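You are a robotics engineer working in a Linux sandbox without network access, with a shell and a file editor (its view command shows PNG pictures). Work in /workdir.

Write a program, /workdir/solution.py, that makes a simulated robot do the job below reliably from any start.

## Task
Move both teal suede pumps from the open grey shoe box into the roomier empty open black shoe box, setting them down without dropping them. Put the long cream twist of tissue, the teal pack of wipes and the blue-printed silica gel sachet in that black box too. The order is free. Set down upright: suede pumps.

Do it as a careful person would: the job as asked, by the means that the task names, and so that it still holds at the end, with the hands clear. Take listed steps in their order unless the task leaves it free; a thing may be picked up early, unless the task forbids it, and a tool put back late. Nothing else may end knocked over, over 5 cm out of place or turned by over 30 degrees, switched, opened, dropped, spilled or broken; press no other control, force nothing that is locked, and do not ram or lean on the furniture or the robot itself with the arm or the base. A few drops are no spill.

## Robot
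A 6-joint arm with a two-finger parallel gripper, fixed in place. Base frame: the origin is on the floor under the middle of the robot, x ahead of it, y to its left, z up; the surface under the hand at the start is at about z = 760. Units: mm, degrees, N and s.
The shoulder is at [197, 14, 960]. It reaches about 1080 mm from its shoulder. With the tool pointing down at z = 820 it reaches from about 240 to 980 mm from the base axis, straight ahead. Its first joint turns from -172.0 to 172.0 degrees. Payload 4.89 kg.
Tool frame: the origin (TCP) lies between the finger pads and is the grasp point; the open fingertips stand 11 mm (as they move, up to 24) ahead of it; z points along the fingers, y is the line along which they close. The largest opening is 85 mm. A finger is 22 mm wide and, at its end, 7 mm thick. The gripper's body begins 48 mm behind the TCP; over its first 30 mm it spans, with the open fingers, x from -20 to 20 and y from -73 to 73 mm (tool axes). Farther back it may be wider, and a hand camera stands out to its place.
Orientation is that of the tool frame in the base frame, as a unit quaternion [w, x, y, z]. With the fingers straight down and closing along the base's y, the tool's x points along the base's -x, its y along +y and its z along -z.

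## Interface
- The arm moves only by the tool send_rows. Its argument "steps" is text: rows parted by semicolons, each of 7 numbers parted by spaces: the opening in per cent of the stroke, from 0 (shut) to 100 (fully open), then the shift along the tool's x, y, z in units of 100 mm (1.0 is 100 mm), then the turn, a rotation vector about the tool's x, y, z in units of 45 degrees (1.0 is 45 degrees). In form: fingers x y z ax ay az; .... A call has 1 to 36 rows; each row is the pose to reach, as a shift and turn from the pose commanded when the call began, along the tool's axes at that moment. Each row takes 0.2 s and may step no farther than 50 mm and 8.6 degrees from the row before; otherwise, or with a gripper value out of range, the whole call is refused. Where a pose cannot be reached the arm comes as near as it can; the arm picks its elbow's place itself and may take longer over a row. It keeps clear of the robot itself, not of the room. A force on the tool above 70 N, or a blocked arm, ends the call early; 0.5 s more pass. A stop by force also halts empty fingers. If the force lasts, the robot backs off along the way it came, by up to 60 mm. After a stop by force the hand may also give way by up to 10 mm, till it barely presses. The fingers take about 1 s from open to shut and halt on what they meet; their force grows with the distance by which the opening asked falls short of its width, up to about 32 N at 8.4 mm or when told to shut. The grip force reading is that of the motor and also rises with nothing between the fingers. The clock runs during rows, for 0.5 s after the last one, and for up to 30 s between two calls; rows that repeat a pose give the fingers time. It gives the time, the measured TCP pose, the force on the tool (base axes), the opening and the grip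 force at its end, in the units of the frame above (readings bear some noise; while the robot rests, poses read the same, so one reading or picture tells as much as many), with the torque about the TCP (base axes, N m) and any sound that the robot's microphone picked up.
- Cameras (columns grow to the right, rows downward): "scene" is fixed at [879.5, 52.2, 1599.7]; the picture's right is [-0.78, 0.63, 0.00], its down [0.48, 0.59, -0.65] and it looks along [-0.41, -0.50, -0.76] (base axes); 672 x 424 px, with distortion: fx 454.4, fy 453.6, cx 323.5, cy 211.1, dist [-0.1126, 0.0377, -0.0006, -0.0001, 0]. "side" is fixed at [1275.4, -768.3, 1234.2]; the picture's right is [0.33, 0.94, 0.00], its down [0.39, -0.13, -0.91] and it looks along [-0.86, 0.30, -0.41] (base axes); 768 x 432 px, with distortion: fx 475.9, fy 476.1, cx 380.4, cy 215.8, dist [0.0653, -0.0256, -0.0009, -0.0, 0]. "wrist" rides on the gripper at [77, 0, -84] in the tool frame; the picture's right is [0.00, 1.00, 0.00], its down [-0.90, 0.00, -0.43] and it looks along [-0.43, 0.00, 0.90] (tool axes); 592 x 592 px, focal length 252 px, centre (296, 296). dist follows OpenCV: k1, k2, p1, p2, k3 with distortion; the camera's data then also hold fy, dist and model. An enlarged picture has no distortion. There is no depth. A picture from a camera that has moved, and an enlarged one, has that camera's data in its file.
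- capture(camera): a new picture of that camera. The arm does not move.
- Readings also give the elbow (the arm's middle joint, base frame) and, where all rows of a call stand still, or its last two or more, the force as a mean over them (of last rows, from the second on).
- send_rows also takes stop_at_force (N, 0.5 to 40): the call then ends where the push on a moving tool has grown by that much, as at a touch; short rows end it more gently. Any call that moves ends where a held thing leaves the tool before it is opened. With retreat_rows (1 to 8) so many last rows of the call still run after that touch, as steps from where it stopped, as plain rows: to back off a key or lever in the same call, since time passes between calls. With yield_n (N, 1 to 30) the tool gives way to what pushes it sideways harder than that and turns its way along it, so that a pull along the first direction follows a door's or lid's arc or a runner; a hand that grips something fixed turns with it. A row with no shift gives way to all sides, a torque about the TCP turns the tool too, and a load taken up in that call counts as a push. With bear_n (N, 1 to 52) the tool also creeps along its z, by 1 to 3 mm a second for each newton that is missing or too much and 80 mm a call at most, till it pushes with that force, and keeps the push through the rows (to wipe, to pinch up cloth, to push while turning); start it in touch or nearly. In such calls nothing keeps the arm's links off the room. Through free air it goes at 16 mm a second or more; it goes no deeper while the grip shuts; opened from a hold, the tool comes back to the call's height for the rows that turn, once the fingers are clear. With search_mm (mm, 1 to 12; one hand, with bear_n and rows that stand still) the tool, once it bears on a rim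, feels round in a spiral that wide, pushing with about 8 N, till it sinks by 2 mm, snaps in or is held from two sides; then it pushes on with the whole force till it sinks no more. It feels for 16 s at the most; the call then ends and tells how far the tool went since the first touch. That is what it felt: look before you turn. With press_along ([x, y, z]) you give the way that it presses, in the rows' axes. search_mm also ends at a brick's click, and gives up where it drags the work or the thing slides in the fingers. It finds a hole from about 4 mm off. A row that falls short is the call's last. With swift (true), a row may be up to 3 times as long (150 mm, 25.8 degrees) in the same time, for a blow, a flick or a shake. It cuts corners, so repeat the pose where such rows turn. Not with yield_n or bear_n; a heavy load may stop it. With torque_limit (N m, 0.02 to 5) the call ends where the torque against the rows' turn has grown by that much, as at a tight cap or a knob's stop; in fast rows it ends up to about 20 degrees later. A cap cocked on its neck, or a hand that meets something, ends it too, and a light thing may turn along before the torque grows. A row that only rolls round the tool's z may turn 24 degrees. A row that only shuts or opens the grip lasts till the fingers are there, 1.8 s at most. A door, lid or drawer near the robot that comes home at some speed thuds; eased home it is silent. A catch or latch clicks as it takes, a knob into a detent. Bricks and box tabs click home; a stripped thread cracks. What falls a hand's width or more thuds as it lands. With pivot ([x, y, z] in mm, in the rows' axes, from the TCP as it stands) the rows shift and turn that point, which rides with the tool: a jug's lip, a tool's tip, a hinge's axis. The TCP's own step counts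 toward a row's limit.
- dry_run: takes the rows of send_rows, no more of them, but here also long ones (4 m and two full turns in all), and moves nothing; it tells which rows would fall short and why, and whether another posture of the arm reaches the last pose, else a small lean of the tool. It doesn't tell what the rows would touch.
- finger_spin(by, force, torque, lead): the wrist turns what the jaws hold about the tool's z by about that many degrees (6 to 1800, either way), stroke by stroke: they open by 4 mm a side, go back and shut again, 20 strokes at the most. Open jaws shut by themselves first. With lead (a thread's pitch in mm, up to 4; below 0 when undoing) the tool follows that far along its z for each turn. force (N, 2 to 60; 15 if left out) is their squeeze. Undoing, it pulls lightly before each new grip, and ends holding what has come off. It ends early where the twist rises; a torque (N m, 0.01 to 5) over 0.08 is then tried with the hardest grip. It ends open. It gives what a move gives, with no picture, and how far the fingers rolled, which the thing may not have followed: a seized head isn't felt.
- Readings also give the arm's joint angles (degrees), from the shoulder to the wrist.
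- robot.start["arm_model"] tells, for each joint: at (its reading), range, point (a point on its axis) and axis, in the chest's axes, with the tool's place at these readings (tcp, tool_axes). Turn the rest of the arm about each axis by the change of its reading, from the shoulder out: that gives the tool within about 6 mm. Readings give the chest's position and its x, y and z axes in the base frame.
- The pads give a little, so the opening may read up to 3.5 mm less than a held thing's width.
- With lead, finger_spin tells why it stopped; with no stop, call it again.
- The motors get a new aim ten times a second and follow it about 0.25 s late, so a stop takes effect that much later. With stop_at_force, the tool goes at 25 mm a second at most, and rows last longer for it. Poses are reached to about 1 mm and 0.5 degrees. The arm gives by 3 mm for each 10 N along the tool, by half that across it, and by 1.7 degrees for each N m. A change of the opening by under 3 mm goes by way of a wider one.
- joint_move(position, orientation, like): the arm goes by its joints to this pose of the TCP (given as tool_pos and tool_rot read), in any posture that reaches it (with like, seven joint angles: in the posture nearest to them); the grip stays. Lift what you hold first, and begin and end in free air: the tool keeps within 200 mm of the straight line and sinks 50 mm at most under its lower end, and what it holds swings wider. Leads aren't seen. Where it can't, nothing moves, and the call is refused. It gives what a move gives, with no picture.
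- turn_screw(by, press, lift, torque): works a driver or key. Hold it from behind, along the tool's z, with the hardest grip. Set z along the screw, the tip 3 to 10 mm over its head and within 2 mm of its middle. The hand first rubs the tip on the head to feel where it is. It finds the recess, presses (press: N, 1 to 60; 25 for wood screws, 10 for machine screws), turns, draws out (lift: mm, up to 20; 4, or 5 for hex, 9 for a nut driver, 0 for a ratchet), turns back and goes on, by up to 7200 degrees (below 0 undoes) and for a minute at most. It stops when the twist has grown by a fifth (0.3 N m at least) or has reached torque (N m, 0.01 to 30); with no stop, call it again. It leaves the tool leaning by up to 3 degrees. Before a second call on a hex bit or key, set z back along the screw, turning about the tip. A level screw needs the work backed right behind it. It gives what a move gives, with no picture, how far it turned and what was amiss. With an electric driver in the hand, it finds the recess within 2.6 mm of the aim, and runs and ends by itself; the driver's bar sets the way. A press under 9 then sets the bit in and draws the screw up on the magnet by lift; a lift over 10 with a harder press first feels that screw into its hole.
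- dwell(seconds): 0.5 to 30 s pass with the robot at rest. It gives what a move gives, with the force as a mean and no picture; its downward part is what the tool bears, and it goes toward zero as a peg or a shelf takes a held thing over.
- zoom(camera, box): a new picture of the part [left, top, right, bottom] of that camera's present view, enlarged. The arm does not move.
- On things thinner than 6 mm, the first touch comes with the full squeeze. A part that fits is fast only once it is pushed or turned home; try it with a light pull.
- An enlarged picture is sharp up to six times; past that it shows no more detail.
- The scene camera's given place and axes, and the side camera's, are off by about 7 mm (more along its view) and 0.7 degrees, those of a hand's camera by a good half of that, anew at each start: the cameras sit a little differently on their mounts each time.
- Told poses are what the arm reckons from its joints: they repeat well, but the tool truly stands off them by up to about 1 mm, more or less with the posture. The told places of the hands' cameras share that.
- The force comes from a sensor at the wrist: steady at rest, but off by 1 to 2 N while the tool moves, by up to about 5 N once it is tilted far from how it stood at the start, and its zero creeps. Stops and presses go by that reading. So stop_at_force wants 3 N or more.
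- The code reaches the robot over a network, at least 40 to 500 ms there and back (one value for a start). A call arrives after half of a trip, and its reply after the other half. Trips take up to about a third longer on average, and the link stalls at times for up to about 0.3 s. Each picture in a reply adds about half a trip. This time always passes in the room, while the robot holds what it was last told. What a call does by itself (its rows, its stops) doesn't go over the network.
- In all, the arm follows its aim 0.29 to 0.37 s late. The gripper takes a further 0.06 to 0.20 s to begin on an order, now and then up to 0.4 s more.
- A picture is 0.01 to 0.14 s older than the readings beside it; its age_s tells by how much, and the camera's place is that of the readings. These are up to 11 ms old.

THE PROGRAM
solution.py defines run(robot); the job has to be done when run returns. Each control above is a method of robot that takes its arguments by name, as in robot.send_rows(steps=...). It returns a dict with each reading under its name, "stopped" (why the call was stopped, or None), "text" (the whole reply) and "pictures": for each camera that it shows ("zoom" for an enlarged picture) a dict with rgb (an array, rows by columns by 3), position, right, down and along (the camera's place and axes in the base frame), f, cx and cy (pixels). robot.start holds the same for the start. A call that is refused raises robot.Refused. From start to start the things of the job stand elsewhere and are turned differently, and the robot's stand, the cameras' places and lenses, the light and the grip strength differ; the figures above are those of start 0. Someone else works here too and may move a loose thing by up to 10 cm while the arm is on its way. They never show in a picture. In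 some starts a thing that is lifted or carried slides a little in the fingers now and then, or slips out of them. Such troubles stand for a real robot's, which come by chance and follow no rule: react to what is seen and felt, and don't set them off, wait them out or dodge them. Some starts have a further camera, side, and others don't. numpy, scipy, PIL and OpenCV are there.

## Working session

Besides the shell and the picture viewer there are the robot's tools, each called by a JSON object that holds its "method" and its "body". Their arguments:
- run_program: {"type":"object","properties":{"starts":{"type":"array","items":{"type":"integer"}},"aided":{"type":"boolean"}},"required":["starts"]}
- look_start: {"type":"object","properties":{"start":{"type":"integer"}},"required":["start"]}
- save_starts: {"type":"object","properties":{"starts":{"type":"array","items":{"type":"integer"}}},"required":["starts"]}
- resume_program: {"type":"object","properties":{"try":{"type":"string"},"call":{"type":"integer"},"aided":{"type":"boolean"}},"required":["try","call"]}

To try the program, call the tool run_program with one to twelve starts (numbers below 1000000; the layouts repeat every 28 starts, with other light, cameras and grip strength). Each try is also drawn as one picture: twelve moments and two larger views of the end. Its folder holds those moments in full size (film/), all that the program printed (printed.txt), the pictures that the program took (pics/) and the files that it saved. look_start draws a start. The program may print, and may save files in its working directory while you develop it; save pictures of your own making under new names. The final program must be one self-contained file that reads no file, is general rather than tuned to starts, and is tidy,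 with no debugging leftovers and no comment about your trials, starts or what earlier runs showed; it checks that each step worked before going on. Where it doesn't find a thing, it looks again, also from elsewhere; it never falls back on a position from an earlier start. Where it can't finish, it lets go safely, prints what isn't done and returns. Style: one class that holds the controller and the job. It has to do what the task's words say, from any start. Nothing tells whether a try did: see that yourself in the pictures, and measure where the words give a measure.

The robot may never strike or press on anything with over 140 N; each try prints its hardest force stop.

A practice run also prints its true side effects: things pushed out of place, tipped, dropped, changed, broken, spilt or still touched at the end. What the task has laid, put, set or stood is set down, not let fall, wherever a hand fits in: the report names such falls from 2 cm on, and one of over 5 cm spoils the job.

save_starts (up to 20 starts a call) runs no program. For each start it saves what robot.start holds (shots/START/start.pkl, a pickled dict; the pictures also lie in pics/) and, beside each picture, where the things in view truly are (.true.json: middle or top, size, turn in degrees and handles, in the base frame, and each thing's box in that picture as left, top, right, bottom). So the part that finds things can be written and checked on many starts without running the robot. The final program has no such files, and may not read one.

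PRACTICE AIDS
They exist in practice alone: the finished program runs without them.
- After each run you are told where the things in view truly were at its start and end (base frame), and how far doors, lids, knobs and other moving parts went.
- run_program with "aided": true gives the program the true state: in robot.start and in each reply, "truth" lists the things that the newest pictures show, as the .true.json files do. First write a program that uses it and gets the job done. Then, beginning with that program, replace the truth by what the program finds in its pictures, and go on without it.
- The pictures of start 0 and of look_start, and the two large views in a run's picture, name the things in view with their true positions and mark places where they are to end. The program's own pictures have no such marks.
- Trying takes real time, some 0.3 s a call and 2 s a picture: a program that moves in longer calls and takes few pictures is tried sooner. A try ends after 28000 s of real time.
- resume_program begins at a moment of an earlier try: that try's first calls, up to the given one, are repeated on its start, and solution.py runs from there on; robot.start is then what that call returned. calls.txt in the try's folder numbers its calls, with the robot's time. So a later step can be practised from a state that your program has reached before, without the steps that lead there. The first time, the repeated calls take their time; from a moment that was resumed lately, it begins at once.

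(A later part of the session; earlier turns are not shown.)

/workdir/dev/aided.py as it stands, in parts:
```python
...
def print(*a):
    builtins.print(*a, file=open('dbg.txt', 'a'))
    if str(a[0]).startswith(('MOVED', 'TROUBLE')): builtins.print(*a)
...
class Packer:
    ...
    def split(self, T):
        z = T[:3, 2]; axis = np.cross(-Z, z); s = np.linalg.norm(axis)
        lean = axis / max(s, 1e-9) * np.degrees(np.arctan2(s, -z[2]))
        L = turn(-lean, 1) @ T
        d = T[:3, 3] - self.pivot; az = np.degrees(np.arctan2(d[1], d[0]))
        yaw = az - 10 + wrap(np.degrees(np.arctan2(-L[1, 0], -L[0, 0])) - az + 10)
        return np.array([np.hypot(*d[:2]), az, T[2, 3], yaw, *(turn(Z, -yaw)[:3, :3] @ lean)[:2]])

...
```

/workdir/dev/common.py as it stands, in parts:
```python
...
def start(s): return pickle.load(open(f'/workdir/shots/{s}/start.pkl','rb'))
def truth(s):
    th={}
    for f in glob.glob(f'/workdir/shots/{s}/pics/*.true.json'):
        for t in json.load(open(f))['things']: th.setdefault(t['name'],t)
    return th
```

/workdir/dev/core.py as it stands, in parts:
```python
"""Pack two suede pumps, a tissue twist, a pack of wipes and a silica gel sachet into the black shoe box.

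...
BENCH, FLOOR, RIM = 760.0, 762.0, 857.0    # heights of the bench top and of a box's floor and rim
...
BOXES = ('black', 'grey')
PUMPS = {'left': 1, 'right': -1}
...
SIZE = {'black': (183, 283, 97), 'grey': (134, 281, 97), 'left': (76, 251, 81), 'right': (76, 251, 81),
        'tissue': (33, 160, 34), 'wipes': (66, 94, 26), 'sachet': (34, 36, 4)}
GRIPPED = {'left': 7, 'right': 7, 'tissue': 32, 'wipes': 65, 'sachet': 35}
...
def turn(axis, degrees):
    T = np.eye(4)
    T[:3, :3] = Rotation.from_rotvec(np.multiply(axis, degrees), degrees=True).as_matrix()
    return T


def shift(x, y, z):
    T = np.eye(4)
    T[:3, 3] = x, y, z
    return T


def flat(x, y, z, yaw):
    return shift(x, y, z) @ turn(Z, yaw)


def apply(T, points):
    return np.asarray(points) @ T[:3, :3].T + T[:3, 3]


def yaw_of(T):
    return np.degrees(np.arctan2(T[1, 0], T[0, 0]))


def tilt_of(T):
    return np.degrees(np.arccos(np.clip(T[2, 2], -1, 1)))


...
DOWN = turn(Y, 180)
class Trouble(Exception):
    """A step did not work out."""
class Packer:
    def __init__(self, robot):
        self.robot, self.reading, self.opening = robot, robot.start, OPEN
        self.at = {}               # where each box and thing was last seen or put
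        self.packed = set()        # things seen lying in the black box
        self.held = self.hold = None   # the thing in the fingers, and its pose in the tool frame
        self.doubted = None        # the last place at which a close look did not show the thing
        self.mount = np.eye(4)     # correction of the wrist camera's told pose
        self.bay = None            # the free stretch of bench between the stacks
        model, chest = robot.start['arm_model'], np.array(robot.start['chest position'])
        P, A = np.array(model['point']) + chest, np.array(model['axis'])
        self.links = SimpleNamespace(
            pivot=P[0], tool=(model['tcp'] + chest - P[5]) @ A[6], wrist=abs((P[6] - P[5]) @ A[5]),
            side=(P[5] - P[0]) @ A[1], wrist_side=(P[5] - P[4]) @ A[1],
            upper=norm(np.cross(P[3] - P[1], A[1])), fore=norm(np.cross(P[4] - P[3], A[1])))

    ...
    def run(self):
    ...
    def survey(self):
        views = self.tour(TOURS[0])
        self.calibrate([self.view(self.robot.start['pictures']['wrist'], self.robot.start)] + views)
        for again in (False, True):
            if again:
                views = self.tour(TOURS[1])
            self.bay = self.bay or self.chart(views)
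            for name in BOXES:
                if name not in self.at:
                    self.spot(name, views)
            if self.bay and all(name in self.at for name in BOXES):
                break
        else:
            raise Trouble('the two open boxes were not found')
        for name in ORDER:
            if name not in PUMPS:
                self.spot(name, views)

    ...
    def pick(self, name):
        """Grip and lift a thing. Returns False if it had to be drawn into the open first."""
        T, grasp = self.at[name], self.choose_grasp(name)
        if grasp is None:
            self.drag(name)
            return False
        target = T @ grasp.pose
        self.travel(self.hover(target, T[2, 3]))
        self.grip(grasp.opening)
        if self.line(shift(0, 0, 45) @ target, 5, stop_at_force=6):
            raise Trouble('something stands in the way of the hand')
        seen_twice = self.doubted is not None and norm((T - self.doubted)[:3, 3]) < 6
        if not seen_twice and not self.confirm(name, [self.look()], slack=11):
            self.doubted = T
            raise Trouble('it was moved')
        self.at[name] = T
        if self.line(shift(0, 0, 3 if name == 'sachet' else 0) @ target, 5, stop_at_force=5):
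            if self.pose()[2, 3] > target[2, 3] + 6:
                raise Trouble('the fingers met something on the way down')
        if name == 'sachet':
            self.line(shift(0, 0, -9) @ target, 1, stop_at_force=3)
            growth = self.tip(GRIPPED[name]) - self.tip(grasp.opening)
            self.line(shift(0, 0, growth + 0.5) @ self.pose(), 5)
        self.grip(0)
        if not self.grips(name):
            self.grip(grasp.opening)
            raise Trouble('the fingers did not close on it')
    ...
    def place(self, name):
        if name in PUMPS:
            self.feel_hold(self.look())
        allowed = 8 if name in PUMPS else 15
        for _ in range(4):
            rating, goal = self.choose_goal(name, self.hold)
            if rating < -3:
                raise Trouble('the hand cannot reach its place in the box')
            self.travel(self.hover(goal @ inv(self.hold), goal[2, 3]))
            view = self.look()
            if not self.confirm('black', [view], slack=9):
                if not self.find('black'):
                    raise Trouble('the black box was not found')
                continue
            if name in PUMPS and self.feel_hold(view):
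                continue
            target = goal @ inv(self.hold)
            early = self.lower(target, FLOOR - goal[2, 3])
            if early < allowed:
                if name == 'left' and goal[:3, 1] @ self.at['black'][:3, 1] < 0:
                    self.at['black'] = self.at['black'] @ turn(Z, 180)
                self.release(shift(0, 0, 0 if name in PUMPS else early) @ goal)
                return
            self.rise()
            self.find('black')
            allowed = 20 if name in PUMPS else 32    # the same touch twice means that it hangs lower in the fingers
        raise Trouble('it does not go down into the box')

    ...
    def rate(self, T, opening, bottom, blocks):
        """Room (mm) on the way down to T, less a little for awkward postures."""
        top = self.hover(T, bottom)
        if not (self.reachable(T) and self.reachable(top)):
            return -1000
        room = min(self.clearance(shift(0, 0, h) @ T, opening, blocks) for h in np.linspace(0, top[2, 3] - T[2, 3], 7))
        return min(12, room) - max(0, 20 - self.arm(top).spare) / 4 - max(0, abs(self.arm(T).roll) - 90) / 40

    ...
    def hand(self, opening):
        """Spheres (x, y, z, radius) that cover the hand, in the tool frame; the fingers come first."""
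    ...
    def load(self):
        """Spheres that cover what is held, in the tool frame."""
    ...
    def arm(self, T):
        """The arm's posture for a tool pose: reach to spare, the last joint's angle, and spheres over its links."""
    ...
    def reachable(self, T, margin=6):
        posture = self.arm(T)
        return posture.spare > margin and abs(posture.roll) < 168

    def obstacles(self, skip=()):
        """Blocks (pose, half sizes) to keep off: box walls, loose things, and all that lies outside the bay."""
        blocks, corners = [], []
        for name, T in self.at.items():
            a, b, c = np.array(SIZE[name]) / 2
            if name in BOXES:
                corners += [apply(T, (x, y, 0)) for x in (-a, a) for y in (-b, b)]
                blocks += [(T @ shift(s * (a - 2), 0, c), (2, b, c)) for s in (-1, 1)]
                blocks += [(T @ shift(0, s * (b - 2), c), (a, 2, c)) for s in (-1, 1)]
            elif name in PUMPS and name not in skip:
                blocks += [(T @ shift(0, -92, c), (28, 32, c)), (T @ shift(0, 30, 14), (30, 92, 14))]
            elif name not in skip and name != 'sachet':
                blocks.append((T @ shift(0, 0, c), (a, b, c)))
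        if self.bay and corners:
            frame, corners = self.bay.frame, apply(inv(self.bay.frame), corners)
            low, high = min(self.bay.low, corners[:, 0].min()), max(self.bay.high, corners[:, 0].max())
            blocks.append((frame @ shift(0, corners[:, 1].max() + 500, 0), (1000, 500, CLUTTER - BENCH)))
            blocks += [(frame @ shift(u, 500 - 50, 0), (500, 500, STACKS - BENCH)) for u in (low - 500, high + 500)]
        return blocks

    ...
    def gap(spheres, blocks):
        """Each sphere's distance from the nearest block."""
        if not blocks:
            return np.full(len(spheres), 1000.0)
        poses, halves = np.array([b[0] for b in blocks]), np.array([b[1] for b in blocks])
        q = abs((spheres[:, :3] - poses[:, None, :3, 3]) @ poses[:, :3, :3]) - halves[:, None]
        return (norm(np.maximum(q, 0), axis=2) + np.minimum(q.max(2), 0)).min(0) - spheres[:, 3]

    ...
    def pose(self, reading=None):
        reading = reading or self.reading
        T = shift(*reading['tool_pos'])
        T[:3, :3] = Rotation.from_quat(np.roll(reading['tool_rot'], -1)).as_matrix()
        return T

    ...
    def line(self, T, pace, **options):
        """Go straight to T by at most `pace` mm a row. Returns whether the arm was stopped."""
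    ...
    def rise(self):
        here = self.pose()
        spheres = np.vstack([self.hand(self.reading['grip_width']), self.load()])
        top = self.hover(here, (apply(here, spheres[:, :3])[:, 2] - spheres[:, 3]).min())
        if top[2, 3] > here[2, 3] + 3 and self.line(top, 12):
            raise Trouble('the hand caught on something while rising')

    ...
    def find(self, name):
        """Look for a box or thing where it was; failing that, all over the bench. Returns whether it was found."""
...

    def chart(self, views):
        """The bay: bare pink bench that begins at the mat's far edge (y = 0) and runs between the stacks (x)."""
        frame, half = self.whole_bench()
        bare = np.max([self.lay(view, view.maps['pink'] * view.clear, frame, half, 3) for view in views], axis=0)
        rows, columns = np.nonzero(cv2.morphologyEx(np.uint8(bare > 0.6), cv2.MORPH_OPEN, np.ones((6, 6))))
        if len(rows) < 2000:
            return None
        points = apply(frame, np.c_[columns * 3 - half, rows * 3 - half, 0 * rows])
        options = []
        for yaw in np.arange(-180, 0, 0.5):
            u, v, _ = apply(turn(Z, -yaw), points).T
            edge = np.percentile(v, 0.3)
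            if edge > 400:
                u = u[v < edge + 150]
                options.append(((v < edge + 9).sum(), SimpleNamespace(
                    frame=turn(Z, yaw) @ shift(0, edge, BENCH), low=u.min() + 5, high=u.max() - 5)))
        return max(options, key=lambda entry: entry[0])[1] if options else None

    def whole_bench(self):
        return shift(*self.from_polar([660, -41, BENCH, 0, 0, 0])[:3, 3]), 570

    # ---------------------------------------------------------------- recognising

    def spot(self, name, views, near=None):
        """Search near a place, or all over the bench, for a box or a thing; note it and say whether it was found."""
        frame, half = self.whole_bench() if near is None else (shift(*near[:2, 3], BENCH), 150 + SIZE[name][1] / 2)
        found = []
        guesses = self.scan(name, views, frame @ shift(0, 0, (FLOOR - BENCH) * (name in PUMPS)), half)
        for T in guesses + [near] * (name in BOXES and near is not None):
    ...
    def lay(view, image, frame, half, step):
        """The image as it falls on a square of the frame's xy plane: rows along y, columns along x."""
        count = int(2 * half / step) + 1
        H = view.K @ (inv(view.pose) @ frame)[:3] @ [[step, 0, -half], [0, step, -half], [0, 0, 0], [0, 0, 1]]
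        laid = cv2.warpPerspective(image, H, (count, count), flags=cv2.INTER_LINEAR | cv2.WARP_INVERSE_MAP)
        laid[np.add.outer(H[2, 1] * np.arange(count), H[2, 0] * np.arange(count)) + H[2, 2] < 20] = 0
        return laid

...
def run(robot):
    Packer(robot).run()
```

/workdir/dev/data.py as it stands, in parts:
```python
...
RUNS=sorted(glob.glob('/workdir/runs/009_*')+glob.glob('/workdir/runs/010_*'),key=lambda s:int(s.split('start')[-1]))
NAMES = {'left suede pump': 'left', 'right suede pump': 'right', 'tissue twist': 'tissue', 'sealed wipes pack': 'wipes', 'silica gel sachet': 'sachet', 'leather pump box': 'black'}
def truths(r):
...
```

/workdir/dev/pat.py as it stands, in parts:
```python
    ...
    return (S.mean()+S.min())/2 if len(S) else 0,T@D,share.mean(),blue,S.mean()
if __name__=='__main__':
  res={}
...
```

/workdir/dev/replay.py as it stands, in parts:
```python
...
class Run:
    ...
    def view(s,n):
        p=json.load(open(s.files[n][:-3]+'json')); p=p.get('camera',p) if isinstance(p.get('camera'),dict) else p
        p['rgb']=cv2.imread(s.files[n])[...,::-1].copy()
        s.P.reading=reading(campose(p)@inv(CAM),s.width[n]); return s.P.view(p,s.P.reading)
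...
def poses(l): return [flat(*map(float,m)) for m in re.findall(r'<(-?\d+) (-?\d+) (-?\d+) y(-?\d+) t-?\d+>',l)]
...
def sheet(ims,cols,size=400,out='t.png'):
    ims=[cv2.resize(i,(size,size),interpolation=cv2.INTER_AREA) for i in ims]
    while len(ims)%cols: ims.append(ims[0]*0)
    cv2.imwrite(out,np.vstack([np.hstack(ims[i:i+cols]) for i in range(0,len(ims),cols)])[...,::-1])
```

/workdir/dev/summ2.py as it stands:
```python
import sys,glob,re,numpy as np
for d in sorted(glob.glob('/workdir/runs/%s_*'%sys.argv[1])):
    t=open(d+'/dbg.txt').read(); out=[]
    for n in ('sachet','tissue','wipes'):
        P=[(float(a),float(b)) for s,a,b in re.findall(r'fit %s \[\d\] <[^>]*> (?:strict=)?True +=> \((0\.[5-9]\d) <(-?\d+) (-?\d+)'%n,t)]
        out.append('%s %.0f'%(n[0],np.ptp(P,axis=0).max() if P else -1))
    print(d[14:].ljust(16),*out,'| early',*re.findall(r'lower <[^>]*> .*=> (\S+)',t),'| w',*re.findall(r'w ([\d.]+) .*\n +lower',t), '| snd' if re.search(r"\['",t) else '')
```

```bash
cd /workdir/dev; python summ2.py 014 | cut -c1-130; head -75 ../runs/014_start47/dbg.txt | grep -v "=> (0 \|=> (-\|=> (0\.[0-3]" | cut -c1-170; echo; sed -n '/place sachet/,/^pack left/p' ../runs/014_start53/dbg.txt | grep -v "=> (0 \|=> (-\|=> (0\.[0-3]" | cut -c1-170
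```

```text
014_start31      s 1 t 0 w 3 | early 1.07 -1.65 1.33 3.75 -0.07 | w 36.1 6.9 6.9 31.5 65.1 
014_start36      s 1 t 1 w 2 | early 0.47 1.12 1.43 5.22 -0.87 | w 36.0 6.9 6.3 31.4 65.3 
014_start39      s 0 t 1 w 74 | early 0.27 0.80 -0.17 4.42 -0.17 | w 34.0 6.8 6.8 31.2 65.2 
014_start43      s 1 t 2 w 1 | early 0.37 0.52 1.23 4.72 -0.07 | w 36.0 6.8 6.5 31.7 64.8 
014_start44      s 1 t 2 w 5 | early -0.13 0.22 0.53 4.82 -0.77 | w 34.0 6.8 6.5 31.7 65.5 
014_start45      s 1 t 3 w 55 | early 0.07 1.12 0.43 3.62 -0.77 | w 34.1 6.8 6.5 31.2 65.5 
014_start47      s 2 t 5 w 3 | early 71.17 69.77 70.37 70.37 0.17 71.17 70.17 70.27 70.47 0.27 70.47 70.97 70.67 70.37 0.47 70.57 
014_start49      s 1 t 1 w 2 | early 0.37 1.12 0.33 4.72 -0.47 | w 34.1 6.8 6.8 31.2 65.3 
014_start50      s 0 t 1 w 2 | early 0.47 1.72 -0.17 4.72 -1.47 | w 34.0 7.2 6.4 31.2 64.8 
014_start53      s 1 t 3 w 57 | early 49.07 50.27 -0.03 1.60 0.13 5.22 -1.17 | w 33.9 33.9 33.9 6.6 6.6 31.6 64.7 
014_start55      s 0 t 2 w 1 | early -0.43 1.12 1.23 5.22 -0.27 | w 34.0 6.8 6.8 31.6 65.3 
014_start57      s 1 t 2 w 91 | early 0.77 0.02 0.63 4.02 -0.67 | w 36.1 6.7 6.7 30.8 65.2 
survey  
  . 2.8 <323 -495 1160 y118 t0> -> <322 -494 1160 y118 t0> F [0.1, 0.5, 0.0] w 85.2  
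  LOOK 1
  . 6.6 <631 -186 1160 y162 t0> -> <631 -185 1162 y162 t0> F [0.1, -0.4, 0.3] w 85.2  
  LOOK 2
  . 9.8 <551 -344 1100 y-135 t0> -> <551 -344 1100 y-135 t0> F [0.3, 0.5, 0.4] w 85.2  
  LOOK 3
  . 15.8 <476 -375 1100 y50 t0> -> <476 -375 1100 y50 t0> F [0.2, 0.0, 0.2] w 85.2  
  LOOK 4
  . 20.2 <595 -482 1130 y138 t15> -> <595 -482 1130 y138 t15> F [0.4, 0.6, 0.0] w 85.2  
  LOOK 5
  fit black [5] <711 -438 760 y46 t0> True  => (0.60 <708 -437 760 y47 t0>)
  fit black [5] <503 -678 760 y50 t0> True  => (0.40 <501 -678 760 y50 t0>)
  spot black [5]  => True
  fit grey [5] <487 -696 760 y50 t0> True  => (0.69 <487 -697 760 y50 t0>)
  spot grey [5]  => True
  fit sachet [5] <497 -69 760 y10 t0> True  => (0.87 <497 -70 760 y-5 t0>)
  spot sachet [5]  => True
  fit tissue [5] <228 -404 760 y40 t0> True  => (0.64 <229 -405 760 y40 t0>)
  spot tissue [5]  => True
  fit wipes [5] <377 -231 760 y150 t0> True  => (0.84 <376 -230 760 y157 t0>)
  spot wipes [5]  => True
pack sachet 
  find sachet 
    . 39.6 <560 -114 1046 y145 t0> -> <560 -114 1045 y145 t0> F [-0.1, 0.0, 0.2] w 85.2  
    LOOK 6
    fit sachet [1] <497 -70 760 y0 t0> True  => (0.88 <497 -70 760 y-5 t0>)
    spot sachet [1] near=<497 -70 760 y-5 t0> => True
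  pick sachet 
    choose_grasp sachet  => G<0 0 24 y90 t0> o55 c0.0
    . 43.2 <497 -70 926 y85 t0> -> <497 -70 927 y84 t0> F [0.2, 0.0, 0.1] w 85.2  
    . 44.7 <497 -70 927 y84 t0> -> <497 -70 927 y85 t0> F [0.5, 0.2, 0.0] w 55.2  
    . 49.5 <497 -70 829 y85 t0> -> <497 -70 828 y85 t0> F [0.4, 0.3, -0.3] w 55.2  
    LOOK 7
    fit sachet [1] <497 -70 760 y-5 t0> False light  => (0.93 <497 -71 760 y-5 t0>)
    confirm sachet [1] slack=11 => True
    . 52.5 <497 -70 787 y85 t0> -> <498 -70 787 y85 t0> F [0.3, -0.1, -0.2] w 55.2  
    . 54.9 <497 -70 775 y85 t0> -> <498 -70 780 y85 t0> F [0.8, -0.2, 0.5] w 55.2 stopped in row 9: the force on the tool changed by as much as was asked; the commanded p
    . 56.0 <498 -70 784 y85 t0> -> <498 -70 784 y85 t0> F [0.3, -0.1, -0.2] w 55.2  
    . 57.6 <498 -70 784 y85 t0> -> <498 -70 784 y85 t0> F [0.2, -0.1, 0.0] w 33.9  
    . 60.8 <497 -70 926 y85 t0> -> <498 -70 926 y85 t0> F [0.5, 0.1, -0.4] w 33.9  
  place sachet 
    . 65.9 <764 -443 926 y47 t0> -> <763 -444 925 y47 t0> F [0.5, 0.2, -0.4] w 33.9  
    LOOK 8
    fit black [1] <708 -437 760 y47 t0> False light  => (0.53 <707 -435 760 y47 t0>)
    confirm black [1] slack=9 => True
    . 70.2 <764 -443 802 y47 t0> -> <764 -444 857 y47 t0> F [0.5, 0.6, 1.0] w 33.9 stopped in row 16: the force on the tool changed by as much as was asked; the commanded
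    lower <764 -443 786 y47 t0> 0.00  => 71.17
    . 72.2 <764 -444 926 y47 t0> -> <764 -444 925 y47 t0> F [0.6, -0.2, -0.6] w 33.9  
    find black 
      . 74.9 <656 -493 1046 y47 t0> -> <655 -492 1046 y47 t0> F [0.3, -0.3, -0.2] w 33.9  
      LOOK 9
      fit black [1] <708 -438 760 y48 t0> True  => (0.66 <708 -437 760 y48 t0>)
      fit black [1] <708 -437 760 y47 t0> True  => (0.69 <708 -437 760 y48 t0>)
      spot black [1] near=<708 -437 760 y47 t0> => True

  place sachet 
    . 62.7 <777 -403 926 y51 t0> -> <776 -404 927 y51 t0> F [0.1, -0.6, 0.5] w 33.9  
    LOOK 8
    fit black [1] <722 -400 760 y51 t0> False light  => (0.77 <724 -399 760 y51 t0>)
    confirm black [1] slack=9 => True
    . 68.1 <777 -403 802 y51 t0> -> <777 -404 835 y51 t0> F [-0.4, -0.8, 1.6] w 33.9 stopped in row 21: the force on the tool changed by as much as was asked; the command
    lower <777 -403 786 y51 t0> 0.00  => 49.07
    . 70.5 <777 -404 926 y51 t0> -> <778 -403 926 y51 t0> F [0.3, 0.0, 0.3] w 33.9  
    find black 
      . 73.2 <673 -460 1046 y51 t0> -> <673 -461 1045 y51 t0> F [0.3, -0.2, 0.3] w 33.9  
      LOOK 9
      fit black [1] <722 -401 760 y51 t0> True  => (0.78 <722 -401 760 y51 t0>)
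      fit black [1] <722 -400 760 y51 t0> True  => (0.77 <722 -401 760 y51 t0>)
      spot black [1] near=<722 -400 760 y51 t0> => True
    . 77.4 <778 -404 926 y51 t0> -> <779 -404 926 y51 t0> F [0.2, -0.2, 1.1] w 33.9  
    LOOK 10
    fit black [1] <722 -401 760 y51 t0> False light  => (0.80 <724 -399 760 y51 t0>)
    confirm black [1] slack=9 => True
    . 82.6 <778 -404 802 y51 t0> -> <778 -404 836 y51 t0> F [0.6, 0.0, 0.3] w 33.9 stopped in row 20: the force on the tool changed by as much as was asked; the commanded
    lower <778 -404 786 y51 t0> 0.00  => 50.27
    . 85.0 <778 -404 926 y51 t0> -> <778 -404 926 y51 t0> F [0.2, -0.1, 0.2] w 33.9  
    find black 
      . 88.0 <674 -460 1046 y51 t0> -> <675 -460 1046 y51 t0> F [0.1, 0.6, 0.6] w 33.9  
      LOOK 11
      fit black [1] <723 -401 760 y51 t0> True  => (0.78 <722 -401 760 y51 t0>)
      fit black [1] <722 -401 760 y51 t0> True  => (0.77 <722 -401 760 y51 t0>)
      spot black [1] near=<722 -401 760 y51 t0> => True
    . 92.6 <778 -404 926 y51 t0> -> <778 -405 926 y51 t0> F [-0.3, -0.3, 0.9] w 33.9  
    LOOK 12
    fit black [1] <722 -401 760 y51 t0> False light  => (0.80 <724 -399 760 y51 t0>)
    confirm black [1] slack=9 => True
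    . 98.9 <778 -404 802 y51 t0> -> <778 -403 802 y51 t0> F [0.5, -0.5, 0.5] w 33.9  
    . 102.2 <778 -404 771 y51 t0> -> <778 -403 786 y51 t0> F [0.3, -0.8, 0.6] w 33.9 stopped in row 13: the force on the tool changed by as much as was asked; the command
    lower <778 -404 786 y51 t0> 0.00  => -0.03
    . 103.4 <778 -403 786 y51 t0> -> <778 -403 786 y51 t0> F [0.1, -0.7, 0.5] w 43.7  
    . 106.7 <778 -403 924 y51 t0> -> <778 -404 924 y51 t0> F [0.6, -0.8, 0.7] w 43.7  
  find sachet 
    . 108.8 <674 -460 1046 y51 t0> -> <674 -461 1046 y51 t0> F [0.2, -0.2, 0.7] w 85.0  
    LOOK 13
    fit black [1] <723 -401 760 y51 t0> True  => (0.78 <722 -400 760 y51 t0>)
    fit black [1] <722 -401 760 y51 t0> True  => (0.77 <722 -401 760 y51 t0>)
    spot black [1] near=<722 -401 760 y51 t0> => True
    fit sachet [1] <778 -403 762 y-39 t0> False blue  => (0.74 <780 -402 762 y-39 t0>)
    confirm sachet [1]  => True
pack left 
```

View /workdir/runs/014_start47/film.png

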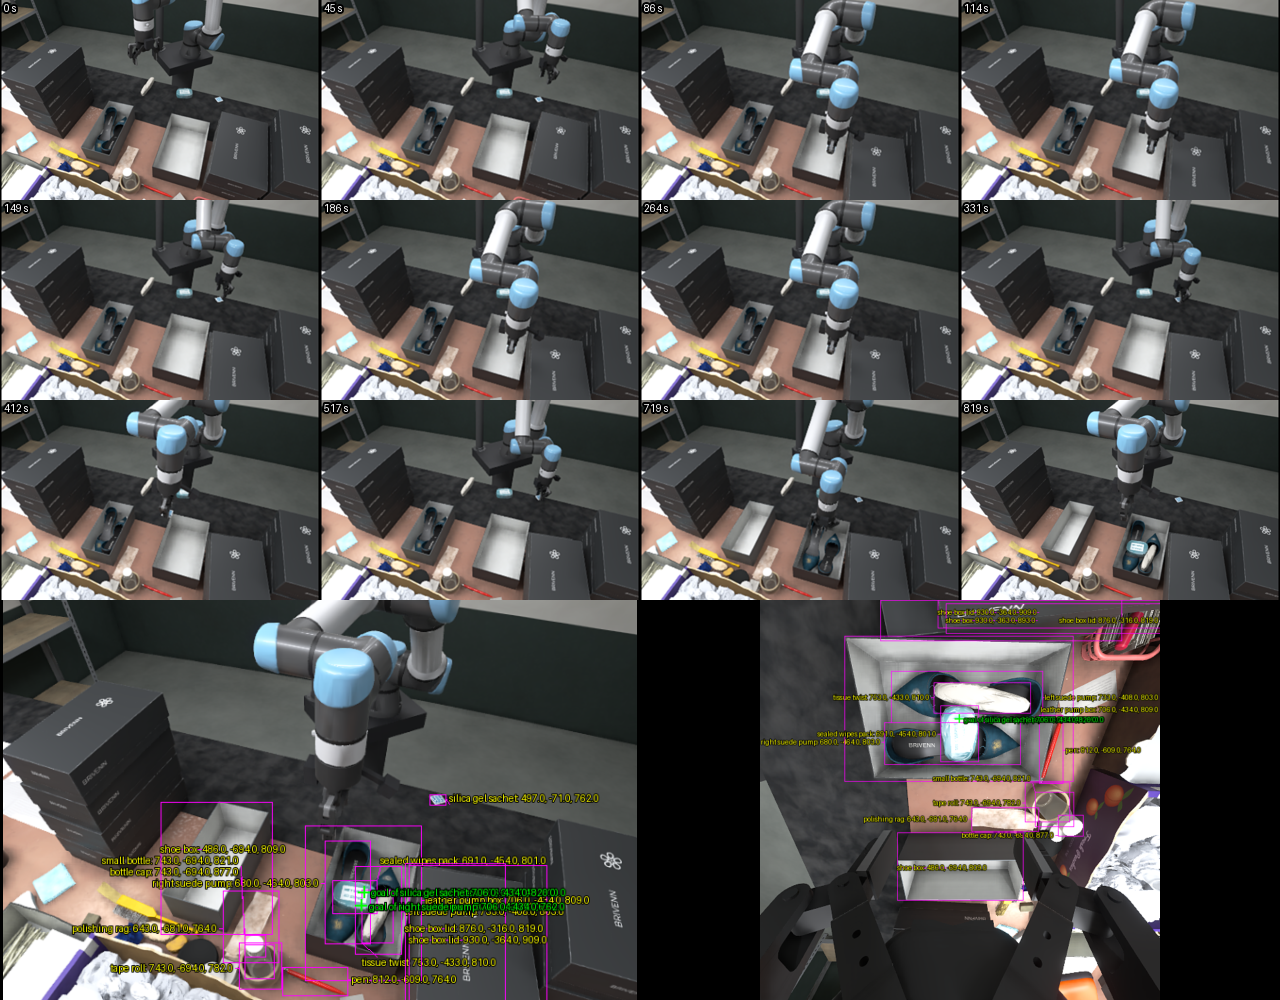

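```bash
cd /workdir/dev; cat > bay1.py <<'E'
from replay import *
import sys, common
ims=[]
for d in sorted(os.listdir('/workdir/runs')):
    if d[:3]<'011': continue
    s=int(d.split('start')[1]); tr=common.truth(s%28); o=np.array(tr['left suede pump']['centre'][:2])-(572,-668)
    R=Run(d); P=R.P; V=[R.view(i) for i in range(1,6)]
    b=tr['leather pump box']; P.at={'black':flat(*b['centre'][:2],760,b['yaw']),'grey':flat(556+o[0],-694+o[1],760,49)}
    P.bay=P.chart(V); F=inv(P.bay.frame)
    A=apply(F,[(320+o[0],-874+o[1],0),(923+o[0],-282+o[1],0)])
    print(d,s%28,np.round([yaw_of(P.bay.frame),*(A[:,1]-145),P.bay.low-(A[0,0]+95),P.bay.high-(A[1,0]-95)]))
    if s in (47,53,31):
        frame,half=P.whole_bench(); ims.append(np.uint8(255*np.dstack([np.max([P.lay(v,v.maps['pink']*v.clear,frame,half,3) for v in V],axis=0)]*3))[::-1])
        ims.append(P.lay(V[1],V[1].rgb,frame,half,3)[::-1])
sheet(ims,3,450)
E
python bay1.py
```

```text
011_start28 0 [-134.  -45.  -30. -649.  860.]
011_start29 1 [-136.  -42.  -42. -849.  864.]
011_start32 4 [-134.  -45.  -30. -649.  858.]
012_start27010 18 [-135.  -44.  -36. -850.  858.]
012_start340037 5 [-135.  -44.  -36. -648.  863.]
012_start5432 0 [-134.  -47.  -32. -649.  860.]
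012_start56004 4 [-134.  -45.  -30. -649.  860.]
012_start71200 24 [-134.  -45.  -30. -656.  857.]
012_start918291 3 [-134.  -47.  -32. -652.  857.]
013_start1045 9 [ -135.   -43.   -35. -1427.   861.]
013_start12350 2 [-135.  -46.  -38. -850.  858.]
013_start150001 5 [-134.  -47.  -32. -651.  859.]
013_start203 7 [-135.  -44.  -36. -653.  860.]
013_start333338 26 [-135.  -42.  -35. -652.  861.]
013_start40023 11 [-135.  -43.  -35. -652.  857.]
013_start486 10 [-134.  -47.  -31. -650.  860.]
013_start500012 16 [-135.  -44.  -36. -852.  862.]
013_start765439 3 [-134.  -49.  -34. -650.  862.]
013_start7776 20 [-135.  -44.  -36. -649.  858.]
013_start88885 13 [-134.  -45.  -30. -655.  857.]
013_start999981 17 [-134.  -47.  -32. -851.  860.]
014_start31 3 [-135.  -43.  -35. -652.  857.]
014_start36 8 [-134.  -47.  -32. -655.  859.]
014_start39 11 [ -134.   -47.   -32. -1378.   860.]
014_start43 15 [-134.  -48.  -32. -649.  860.]
014_start44 16 [-135.  -44.  -36. -852.  858.]
014_start45 17 [-134.  -45.  -30. -851.  860.]
014_start47 19 [ -135.   -45.   -37. -1427.   861.]
014_start49 21 [-134.  -45.  -30. -653.  859.]
014_start50 22 [-135.  -44.  -36. -654.  859.]
014_start53 25 [ -135.   -43.   -35. -1377.   857.]
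014_start55 27 [-135.  -44.  -36. -852.  858.]
014_start57 1 [-136.  -42.  -42. -849.  860.]
```

View /workdir/dev/t.png

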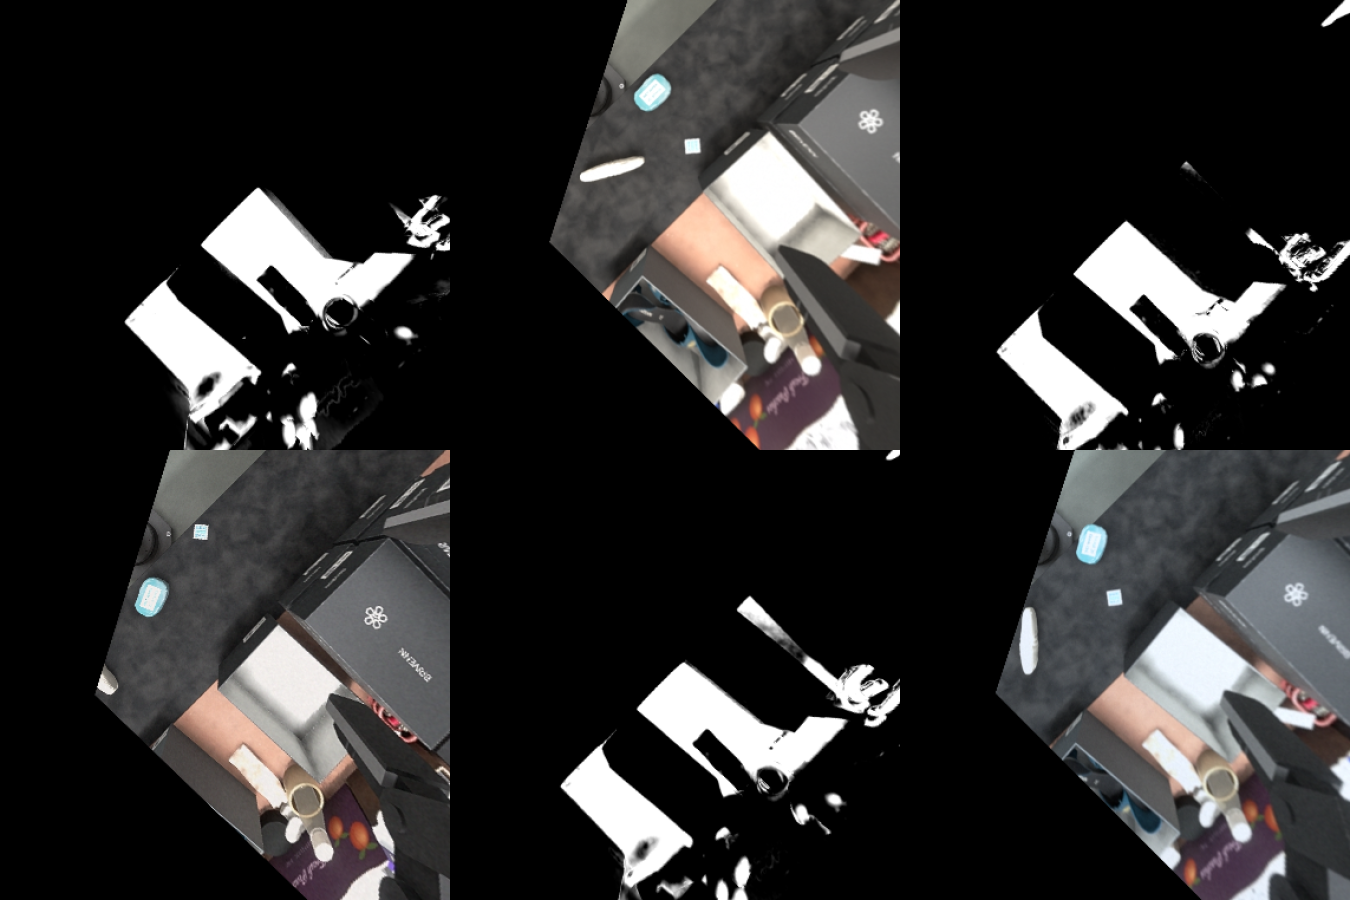

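```bash
cd /workdir/dev && python - <<'E'
s=open('core.py').read()
def rep(a,b):
    global s
    assert s.count(a)==1,(s.count(a),a)
    s=s.replace(a,b)
rep("""            self.bay = self.bay or self.chart(views)
            for name in BOXES:
                if name not in self.at:
                    self.spot(name, views)
            if self.bay and all(name in self.at for name in BOXES):
                break
""","""            if all(name in self.at or self.spot(name, views) for name in BOXES) and self.chart(views):
                break
""")
i=s.index("    def chart(self"); j=s.index("    def whole_bench(")
s=s[:i]+'''    def chart(self, views):
        """Find the bay: the unbroken stretch (along x) of bare pink bench and open boxes that lies
        between the stacks and begins at the mat's far edge (y = 0). Returns whether it was seen."""
        frame, half = self.whole_bench()
        bare = np.max([self.lay(view, view.maps['pink'] * view.clear, frame, half, 3) for view in views], axis=0)
        rows, columns = np.nonzero(cv2.morphologyEx(np.uint8(bare > 0.6), cv2.MORPH_OPEN, np.ones((6, 6))))
        points = apply(frame, np.c_[columns * 3 - half, rows * 3 - half, 0 * rows])
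        options = []
        for yaw in np.arange(-180, 0, 0.5) if len(rows) > 2000 else ():
            v = apply(turn(Z, -yaw), points)[:, 1]
            edge = np.percentile(v, 0.3)
            if edge > 400:
                options.append(((v < edge + 9).sum(), turn(Z, yaw) @ shift(0, edge, BENCH)))
        if not options:
            return False
        frame = max(options, key=lambda entry: entry[0])[1]
        u, v, _ = apply(inv(frame), points).T
        corners = apply(inv(frame), self.corners())[:, 0]
        u = np.sort(np.r_[u[v < 150], np.linspace(corners.min(), corners.max(), 50)])
        stretch = next(part for part in np.split(u, np.nonzero(np.diff(u) > 90)[0] + 1) if part[-1] >= corners.max())
        self.bay = SimpleNamespace(frame=frame, low=stretch[0] + 5, high=stretch[-1] - 5)
        return True

    def corners(self):
        return np.vstack([apply(self.at[box], np.array([(x, y, 0) for x in (-0.5, 0.5) for y in (-0.5, 0.5)]) * SIZE[box])
                          for box in BOXES])

'''+s[j:]
rep("""        blocks, corners = [], []
""","""        blocks = []
""")
rep("""                corners += [apply(T, (x, y, 0)) for x in (-a, a) for y in (-b, b)]
""","")
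rep("""        if self.bay and corners:
            frame, corners = self.bay.frame, apply(inv(self.bay.frame), corners)
""","""        if self.bay:
            frame, corners = self.bay.frame, apply(inv(self.bay.frame), self.corners())
""")
rep("""        self.mount = np.eye(4) ""","""        self.bumps = []            # tool poses on the way down to which the hand met something
        self.mount = np.eye(4) """)
rep("""        return min(12, room) - max(0, 20 - self.arm(top).spare) / 4 - max(0, abs(self.arm(T).roll) - 90) / 40""",
"""        bumps = sum(norm((T - B)[:2, 3]) < 12 and norm((T - B)[:3, :3]) < 0.2 for B in self.bumps)
        return (min(12, room) - 9 * bumps
                - max(0, 20 - self.arm(top).spare) / 4 - max(0, abs(self.arm(T).roll) - 90) / 40)""")
rep("""Room (mm) on the way down to T, less a little for awkward postures.""","""Room (mm) on the way down to T, less a little for awkward postures and more for earlier bumps.""")
rep("""            raise Trouble('something stands in the way of the hand')""","""            self.bumps.append(target)
            raise Trouble('something stands in the way of the hand')""")
rep("""                raise Trouble('the fingers met something on the way down')""","""                self.bumps.append(target)
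                raise Trouble('the fingers met something on the way down')""")
rep("""                return
            self.rise()
            self.find('black')
""","""                return
            self.bumps.append(target)
            self.rise()
            self.find('black')
""")
rep("""    # the same touch twice means that it hangs lower in the fingers""","""    # a second early touch means that it hangs lower in the fingers""")
open('core.py','w').write(s)
E
sed -i 's/P.bay=P.chart(V); F/P.chart(V); F/; s/P.bay.low-(A\[0,0\]+95),P.bay.high-(A\[1,0\]-95)/P.bay.low-(A[1,0]+95),(A[0,0]-95)-P.bay.high/; s/^    if s in.*/    if 0:/; s/^sheet.*//; s/    print(d,s%28,/    print(end="|");print(s%28,end=""); print(end=""); print(/; s/A\[0,0\]-95)-P.bay.high\]))/A[0,0]-95)-P.bay.high]),end="")/' bay1.py; python bay1.py
cat > fake.py <<'E'
"""Kinematic dry runs of the planner with true places; reports true clearance to the stacks."""
import sys, common, core, io, contextlib
from core import *
np.set_printoptions(precision=0,suppress=True)
N={'left suede pump':'left','right suede pump':'right','tissue twist':'tissue','sealed wipes pack':'wipes','silica gel sachet':'sachet','leather pump box':'black'}
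class Refused(Exception): pass
class Fake(Packer):
    def setup(s,layout,rng):
        tr=common.truth(layout); o=np.array(tr['left suede pump']['centre'][:2])-(572,-668); s.true={}
        for k,n in N.items():
            t=tr[k]; s.true[n]=flat(*t['centre'][:2],762 if n in PUMPS else 760,t['yaw']+(90 if n in('tissue','wipes') else 0))@shift(-5.5*PUMPS.get(n,0),0,0)
        s.true['grey']=flat(557+o[0],-693+o[1],760,49)
        s.stacks=[(flat(x+o[0],y+o[1],760,-135),(a,b,h-760)) for x,y,a,b,h in((315,-879,100,148,1119),(923,-281,96,146,940),(1063,-140,96,146,1030),(813,-694,20,20,886))]
        s.frame=flat(0,0,760,-135); A=apply(inv(s.frame),[b[0][:3,3] for b in s.stacks[:2]]); s.frame=s.frame@shift(0,A[:,1].mean()-145+39,0)
        s.ends=A[1,0]+95,A[0,0]-95; s.worst=np.full(2,999.); s.notes=[]; s.wh=['','']
        if rng is not None:
            for n in ('black','sachet','tissue','wipes'):
                if n=='black' and rng.random()<0.5: continue
                for _ in range(200):
                    d=rng.uniform(-100,100,2); T=shift(*d,0)@s.true[n]@turn(Z,rng.uniform(-15,15))
                    a,b,_=np.array(SIZE[n])/2; pts=apply(T,[(x,y,20) for x in np.linspace(-a,a,12) for y in np.linspace(-b,b,16)])
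                    others=s.stacks+[(U,np.array(SIZE[m])*(.5,.5,2)) for m,U in s.true.items() if m!=n]
                    v=apply(inv(s.frame),pts)[:,1]
                    if norm(d)<100 and s.gap(np.c_[pts,0*v],others).min()>8 and v.min()>-290 and v.max()<(300 if n=='black' else 0): s.true[n]=T; break
    def send(s,poses,**o):
        stop=o.get('stop_at_force') and norm(poses[-1][:3,3]-poses[0][:3,3])/len(poses)<1.6 and len(poses)>5 and poses[-1][2,3]<poses[0][2,3]-5
        if stop: poses=poses[:min(10,len(poses)*2//3)]
        w=GRIPPED[s.name] if s.opening==0 else s.opening
        for T in poses:
            if not s.reachable(T,0): s.notes.append('unreachable')
            sp=np.vstack([s.hand(w),s.load()]); sp[:,:3]=apply(T,sp[:,:3])
            g=np.array([s.gap(sp,s.stacks).min(),s.gap(s.arm(T).spheres,s.stacks).min()])
            for k in (0,1):
                if g[k]<s.worst[k]: s.worst[k]=g[k]; s.wh[k]=s.name
        T=poses[-1]; s.reading=dict(tool_pos=T[:3,3],tool_rot=np.roll(Rotation.from_matrix(T[:3,:3]).as_quat(),1),grip_width=w,stopped=None)
        return bool(stop)
    name='sachet'
    def pack(s,n): s.name=n; return super().pack(n)
    def look(s): return None
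    def view(s,*a): return None
    def calibrate(s,v): pass
    def memorise(s,v): pass
    def feel_hold(s,v): return False
    def chart(s,v):
        u=apply(inv(s.frame),s.corners())[:,0]; s.bay=SimpleNamespace(frame=s.frame,low=s.ends[0]+5 if u.min()-s.ends[0]>45 else u.min(),high=s.ends[1]-5); return True
    def spot(s,n,views,near=None):
        if n not in s.at or n not in BOXES: s.at[n]=s.true[n]
        return True
    def confirm(s,n,views,slack=20): return True
    def release(s,place): s.true[s.held]=place; super().release(place)
    def drag(s,n): s.notes.append('drag '+n); super().drag(n); s.true[n]=s.at[n]
    def lower(s,t,depth=0): s.line(t,5); return 0
    def let_go(s): s.notes.append('LETGO '+s.name+' '+str(sys.exc_info()[1])); super().let_go()
    def choose_grasp(s,n):
        g=super().choose_grasp(n)
        if g and n in PUMPS: s.notes.append('%s%+d%s%d'%(n[0],np.sign(g.pose[0,3]),'f' if g.pose[1,0]<0 else 't',round(tilt_of(g.pose@DOWN))))
        return g
if __name__=='__main__':
  for layout in range(28):
    for seed in eval(sys.argv[1]):
        P=Fake(SimpleNamespace(start=common.start(layout),Refused=Refused)); P.setup(layout,None if seed is None else np.random.default_rng([seed,layout]))
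        f=io.StringIO()
        with contextlib.redirect_stdout(f): P.run()
        bad=not f.getvalue().startswith('Done')
        if seed is None or bad or P.worst.min()<8 or any('LETGO' in n or 'unreach' in n for n in P.notes):
            print(layout,seed,P.worst,*P.wh,'|',*dict.fromkeys(P.notes),f.getvalue().replace('\n',' ') if bad else '',flush=True)
E
echo; time python fake.py [None]
```

```text
|0[-134.  -45.  -30.   14.  -15.]|1[-136.  -42.  -42.   -4.  -19.]|4[-134.  -45.  -30.   18.  -13.]|18[-135.  -44.  -36.   -5.  -13.]|5[-135.  -44.  -36.   17.  -18.]|0[-134.  -47.  -32.   14.  -15.]|4[-134.  -45.  -30.   18.  -15.]|24[-134.  -45.  -30.   17.  -13.]|3[-134.  -47.  -32.   17.  -13.]|9[-135.  -43.  -35.   -5.  -16.]|2[-135.  -46.  -38.   -5.  -13.]|5[-134.  -47.  -32.   15.  -14.]|7[-135.  -44.  -36.   18.  -15.]|26[-135.  -42.  -35.   15.  -16.]|11[-135.  -43.  -35.   17.  -12.]|10[-134.  -47.  -31.   17.  -15.]|16[-135.  -44.  -36.   -7.  -17.]|3[-134.  -49.  -34.   17.  -17.]|20[-135.  -44.  -36.   18.  -13.]|13[-134.  -45.  -30.   15.  -12.]|17[-134.  -47.  -32.   -6.  -15.]|3[-135.  -43.  -35.   18.  -12.]|8[-134.  -47.  -32.   15.  -14.]|11[-134.  -47.  -32.   15.  -15.]|15[-134.  -48.  -32.   17.  -15.]|16[-135.  -44.  -36.   -7.  -13.]|17[-134.  -45.  -30.   -6.  -15.]|19[-135.  -45.  -37.   26.  -16.]|21[-134.  -45.  -30.   15.  -14.]|22[-135.  -44.  -36.   17.  -14.]|25[-135.  -43.  -35.   -6.  -12.]|27[-135.  -44.  -36.   -7.  -13.]|1[-136.  -42.  -42.   -4.  -15.]
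0 None [24. 50.] tissue right | l-1t15 r-1f0 
1 None [53. 51.] left right | l-1t15 r-1t10 
2 None [67. 59.] right left | l-1t15 r-1t0 
3 None [24. 44.] tissue right | l-1t10 r-1f0 
4 None [23. 51.] tissue right | l-1t15 r-1f0 drag wipes 
5 None [23. 41.] tissue right | drag sachet l-1t15 r-1f0 
6 None [23. 55.] tissue left | l-1t10 r-1f0 
7 None [24. 50.] tissue right | l-1t15 r-1f0 
8 None [23. 41.] tissue right | l-1t15 r-1f0 
9 None [30. 63.] tissue left | l-1t10 r-1t0 
10 None [24. 44.] tissue right | l-1t10 r-1f0 
11 None [23. 55.] tissue left | l-1t10 r-1f0 
12 None [23. 45.] tissue left | l-1t25 r-1f0 
13 None [23. 41.] tissue right | l-1t15 r-1f0 
14 None [56. 51.] sachet right | l-1t15 r-1f0 
15 None [24. 51.] tissue right | l-1t15 r-1f0 
16 None [26. 50.] wipes right | l-1t15 r-1f0 
17 None [52. 50.] left right | l-1t15 r-1t0 
18 None [33. 59.] right left | l-1t15 r-1t0 
19 None [32. 63.] tissue left | l-1t10 r-1f0 
20 None [24. 50.] tissue right | l-1t15 r-1f0 
21 None [23. 41.] tissue right | l-1t15 r-1f0 
22 None [23. 41.] tissue right | l-1t15 r-1f0 
23 None [24. 58.] tissue left | drag sachet l-1t15 r-1f0 
24 None [24. 58.] tissue left | l-1t15 r-1f0 drag wipes 
25 None [44. 55.] tissue left | l-1t10 r-1f0 
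26 None [23. 45.] tissue left | l-1t25 r-1f0 
27 None [65. 50.] left right | l-1t15 r-1f0 
real	1m8.524s
user	1m8.523s
sys	0m0.104s
```

```bash
cd /workdir/dev && sed -i 's/low=stretch\[0\] + 5, high=stretch\[-1\] - 5/low=stretch[0] + 20, high=stretch[-1] - 20/' core.py && sed -i 's/low=s.ends\[0\]+5 if u.min()-s.ends\[0\]>45 else u.min(),high=s.ends\[1\]-5/low=s.ends[0]+10,high=s.ends[1]/' fake.py && (python fake.py "[0,1,2,3]" > f1.txt & python fake.py "[4,5,6,7]" > f2.txt; wait); cat f1.txt f2.txt | cut -c1-260
```

```text
2 1 [67. 59.] right left | drag sachet LETGO sachet there is no room for the hand round it l-1t15 r-1t0 Not done: silica gel sachet (there is no room for the hand round it). 
7 3 [ 5. 50.] tissue right | l-1t15 r-1f0 
11 3 [67. 55.] wipes left | drag sachet LETGO sachet there is no room for the hand round it l-1t10 r-1f0 Not done: silica gel sachet (there is no room for the hand round it). 
12 1 [31. 42.] tissue left | l-1t30 r-1f0 LETGO wipes the hand cannot reach its place in the box Not done: pack of wipes (the hand cannot reach its place in the box). 
15 3 [24. 51.] tissue right | drag sachet LETGO sachet there is no room for the hand round it l-1t15 r-1f0 Not done: silica gel sachet (there is no room for the hand round it). 
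22 1 [23. 41.] tissue right | drag sachet LETGO sachet there is no free way for the arm l-1t15 r-1f0 Not done: silica gel sachet (there is no free way for the arm). 
24 3 [56. 58.] right left | LETGO sachet there is no free way for the arm l-1t15 r-1t0 Not done: silica gel sachet (there is no free way for the arm). 
26 1 [23. 45.] tissue left | drag sachet LETGO sachet there is no room for the hand round it l-1t25 r-1f0 Not done: silica gel sachet (there is no room for the hand round it). 
3 5 [63. 44.] sachet right | drag sachet LETGO sachet there is no room for the hand round it l-1t0 r-1f0 Not done: silica gel sachet (there is no room for the hand round it). 
13 4 [42. 41.] left right | drag sachet LETGO sachet there is no room for the hand round it l-1t15 r-1f0 Not done: silica gel sachet (there is no room for the hand round it). 
18 5 [47. 59.] left left | drag sachet LETGO sachet there is no room for the hand round it l-1t15 r-1t0 Not done: silica gel sachet (there is no room for the hand round it). 
```

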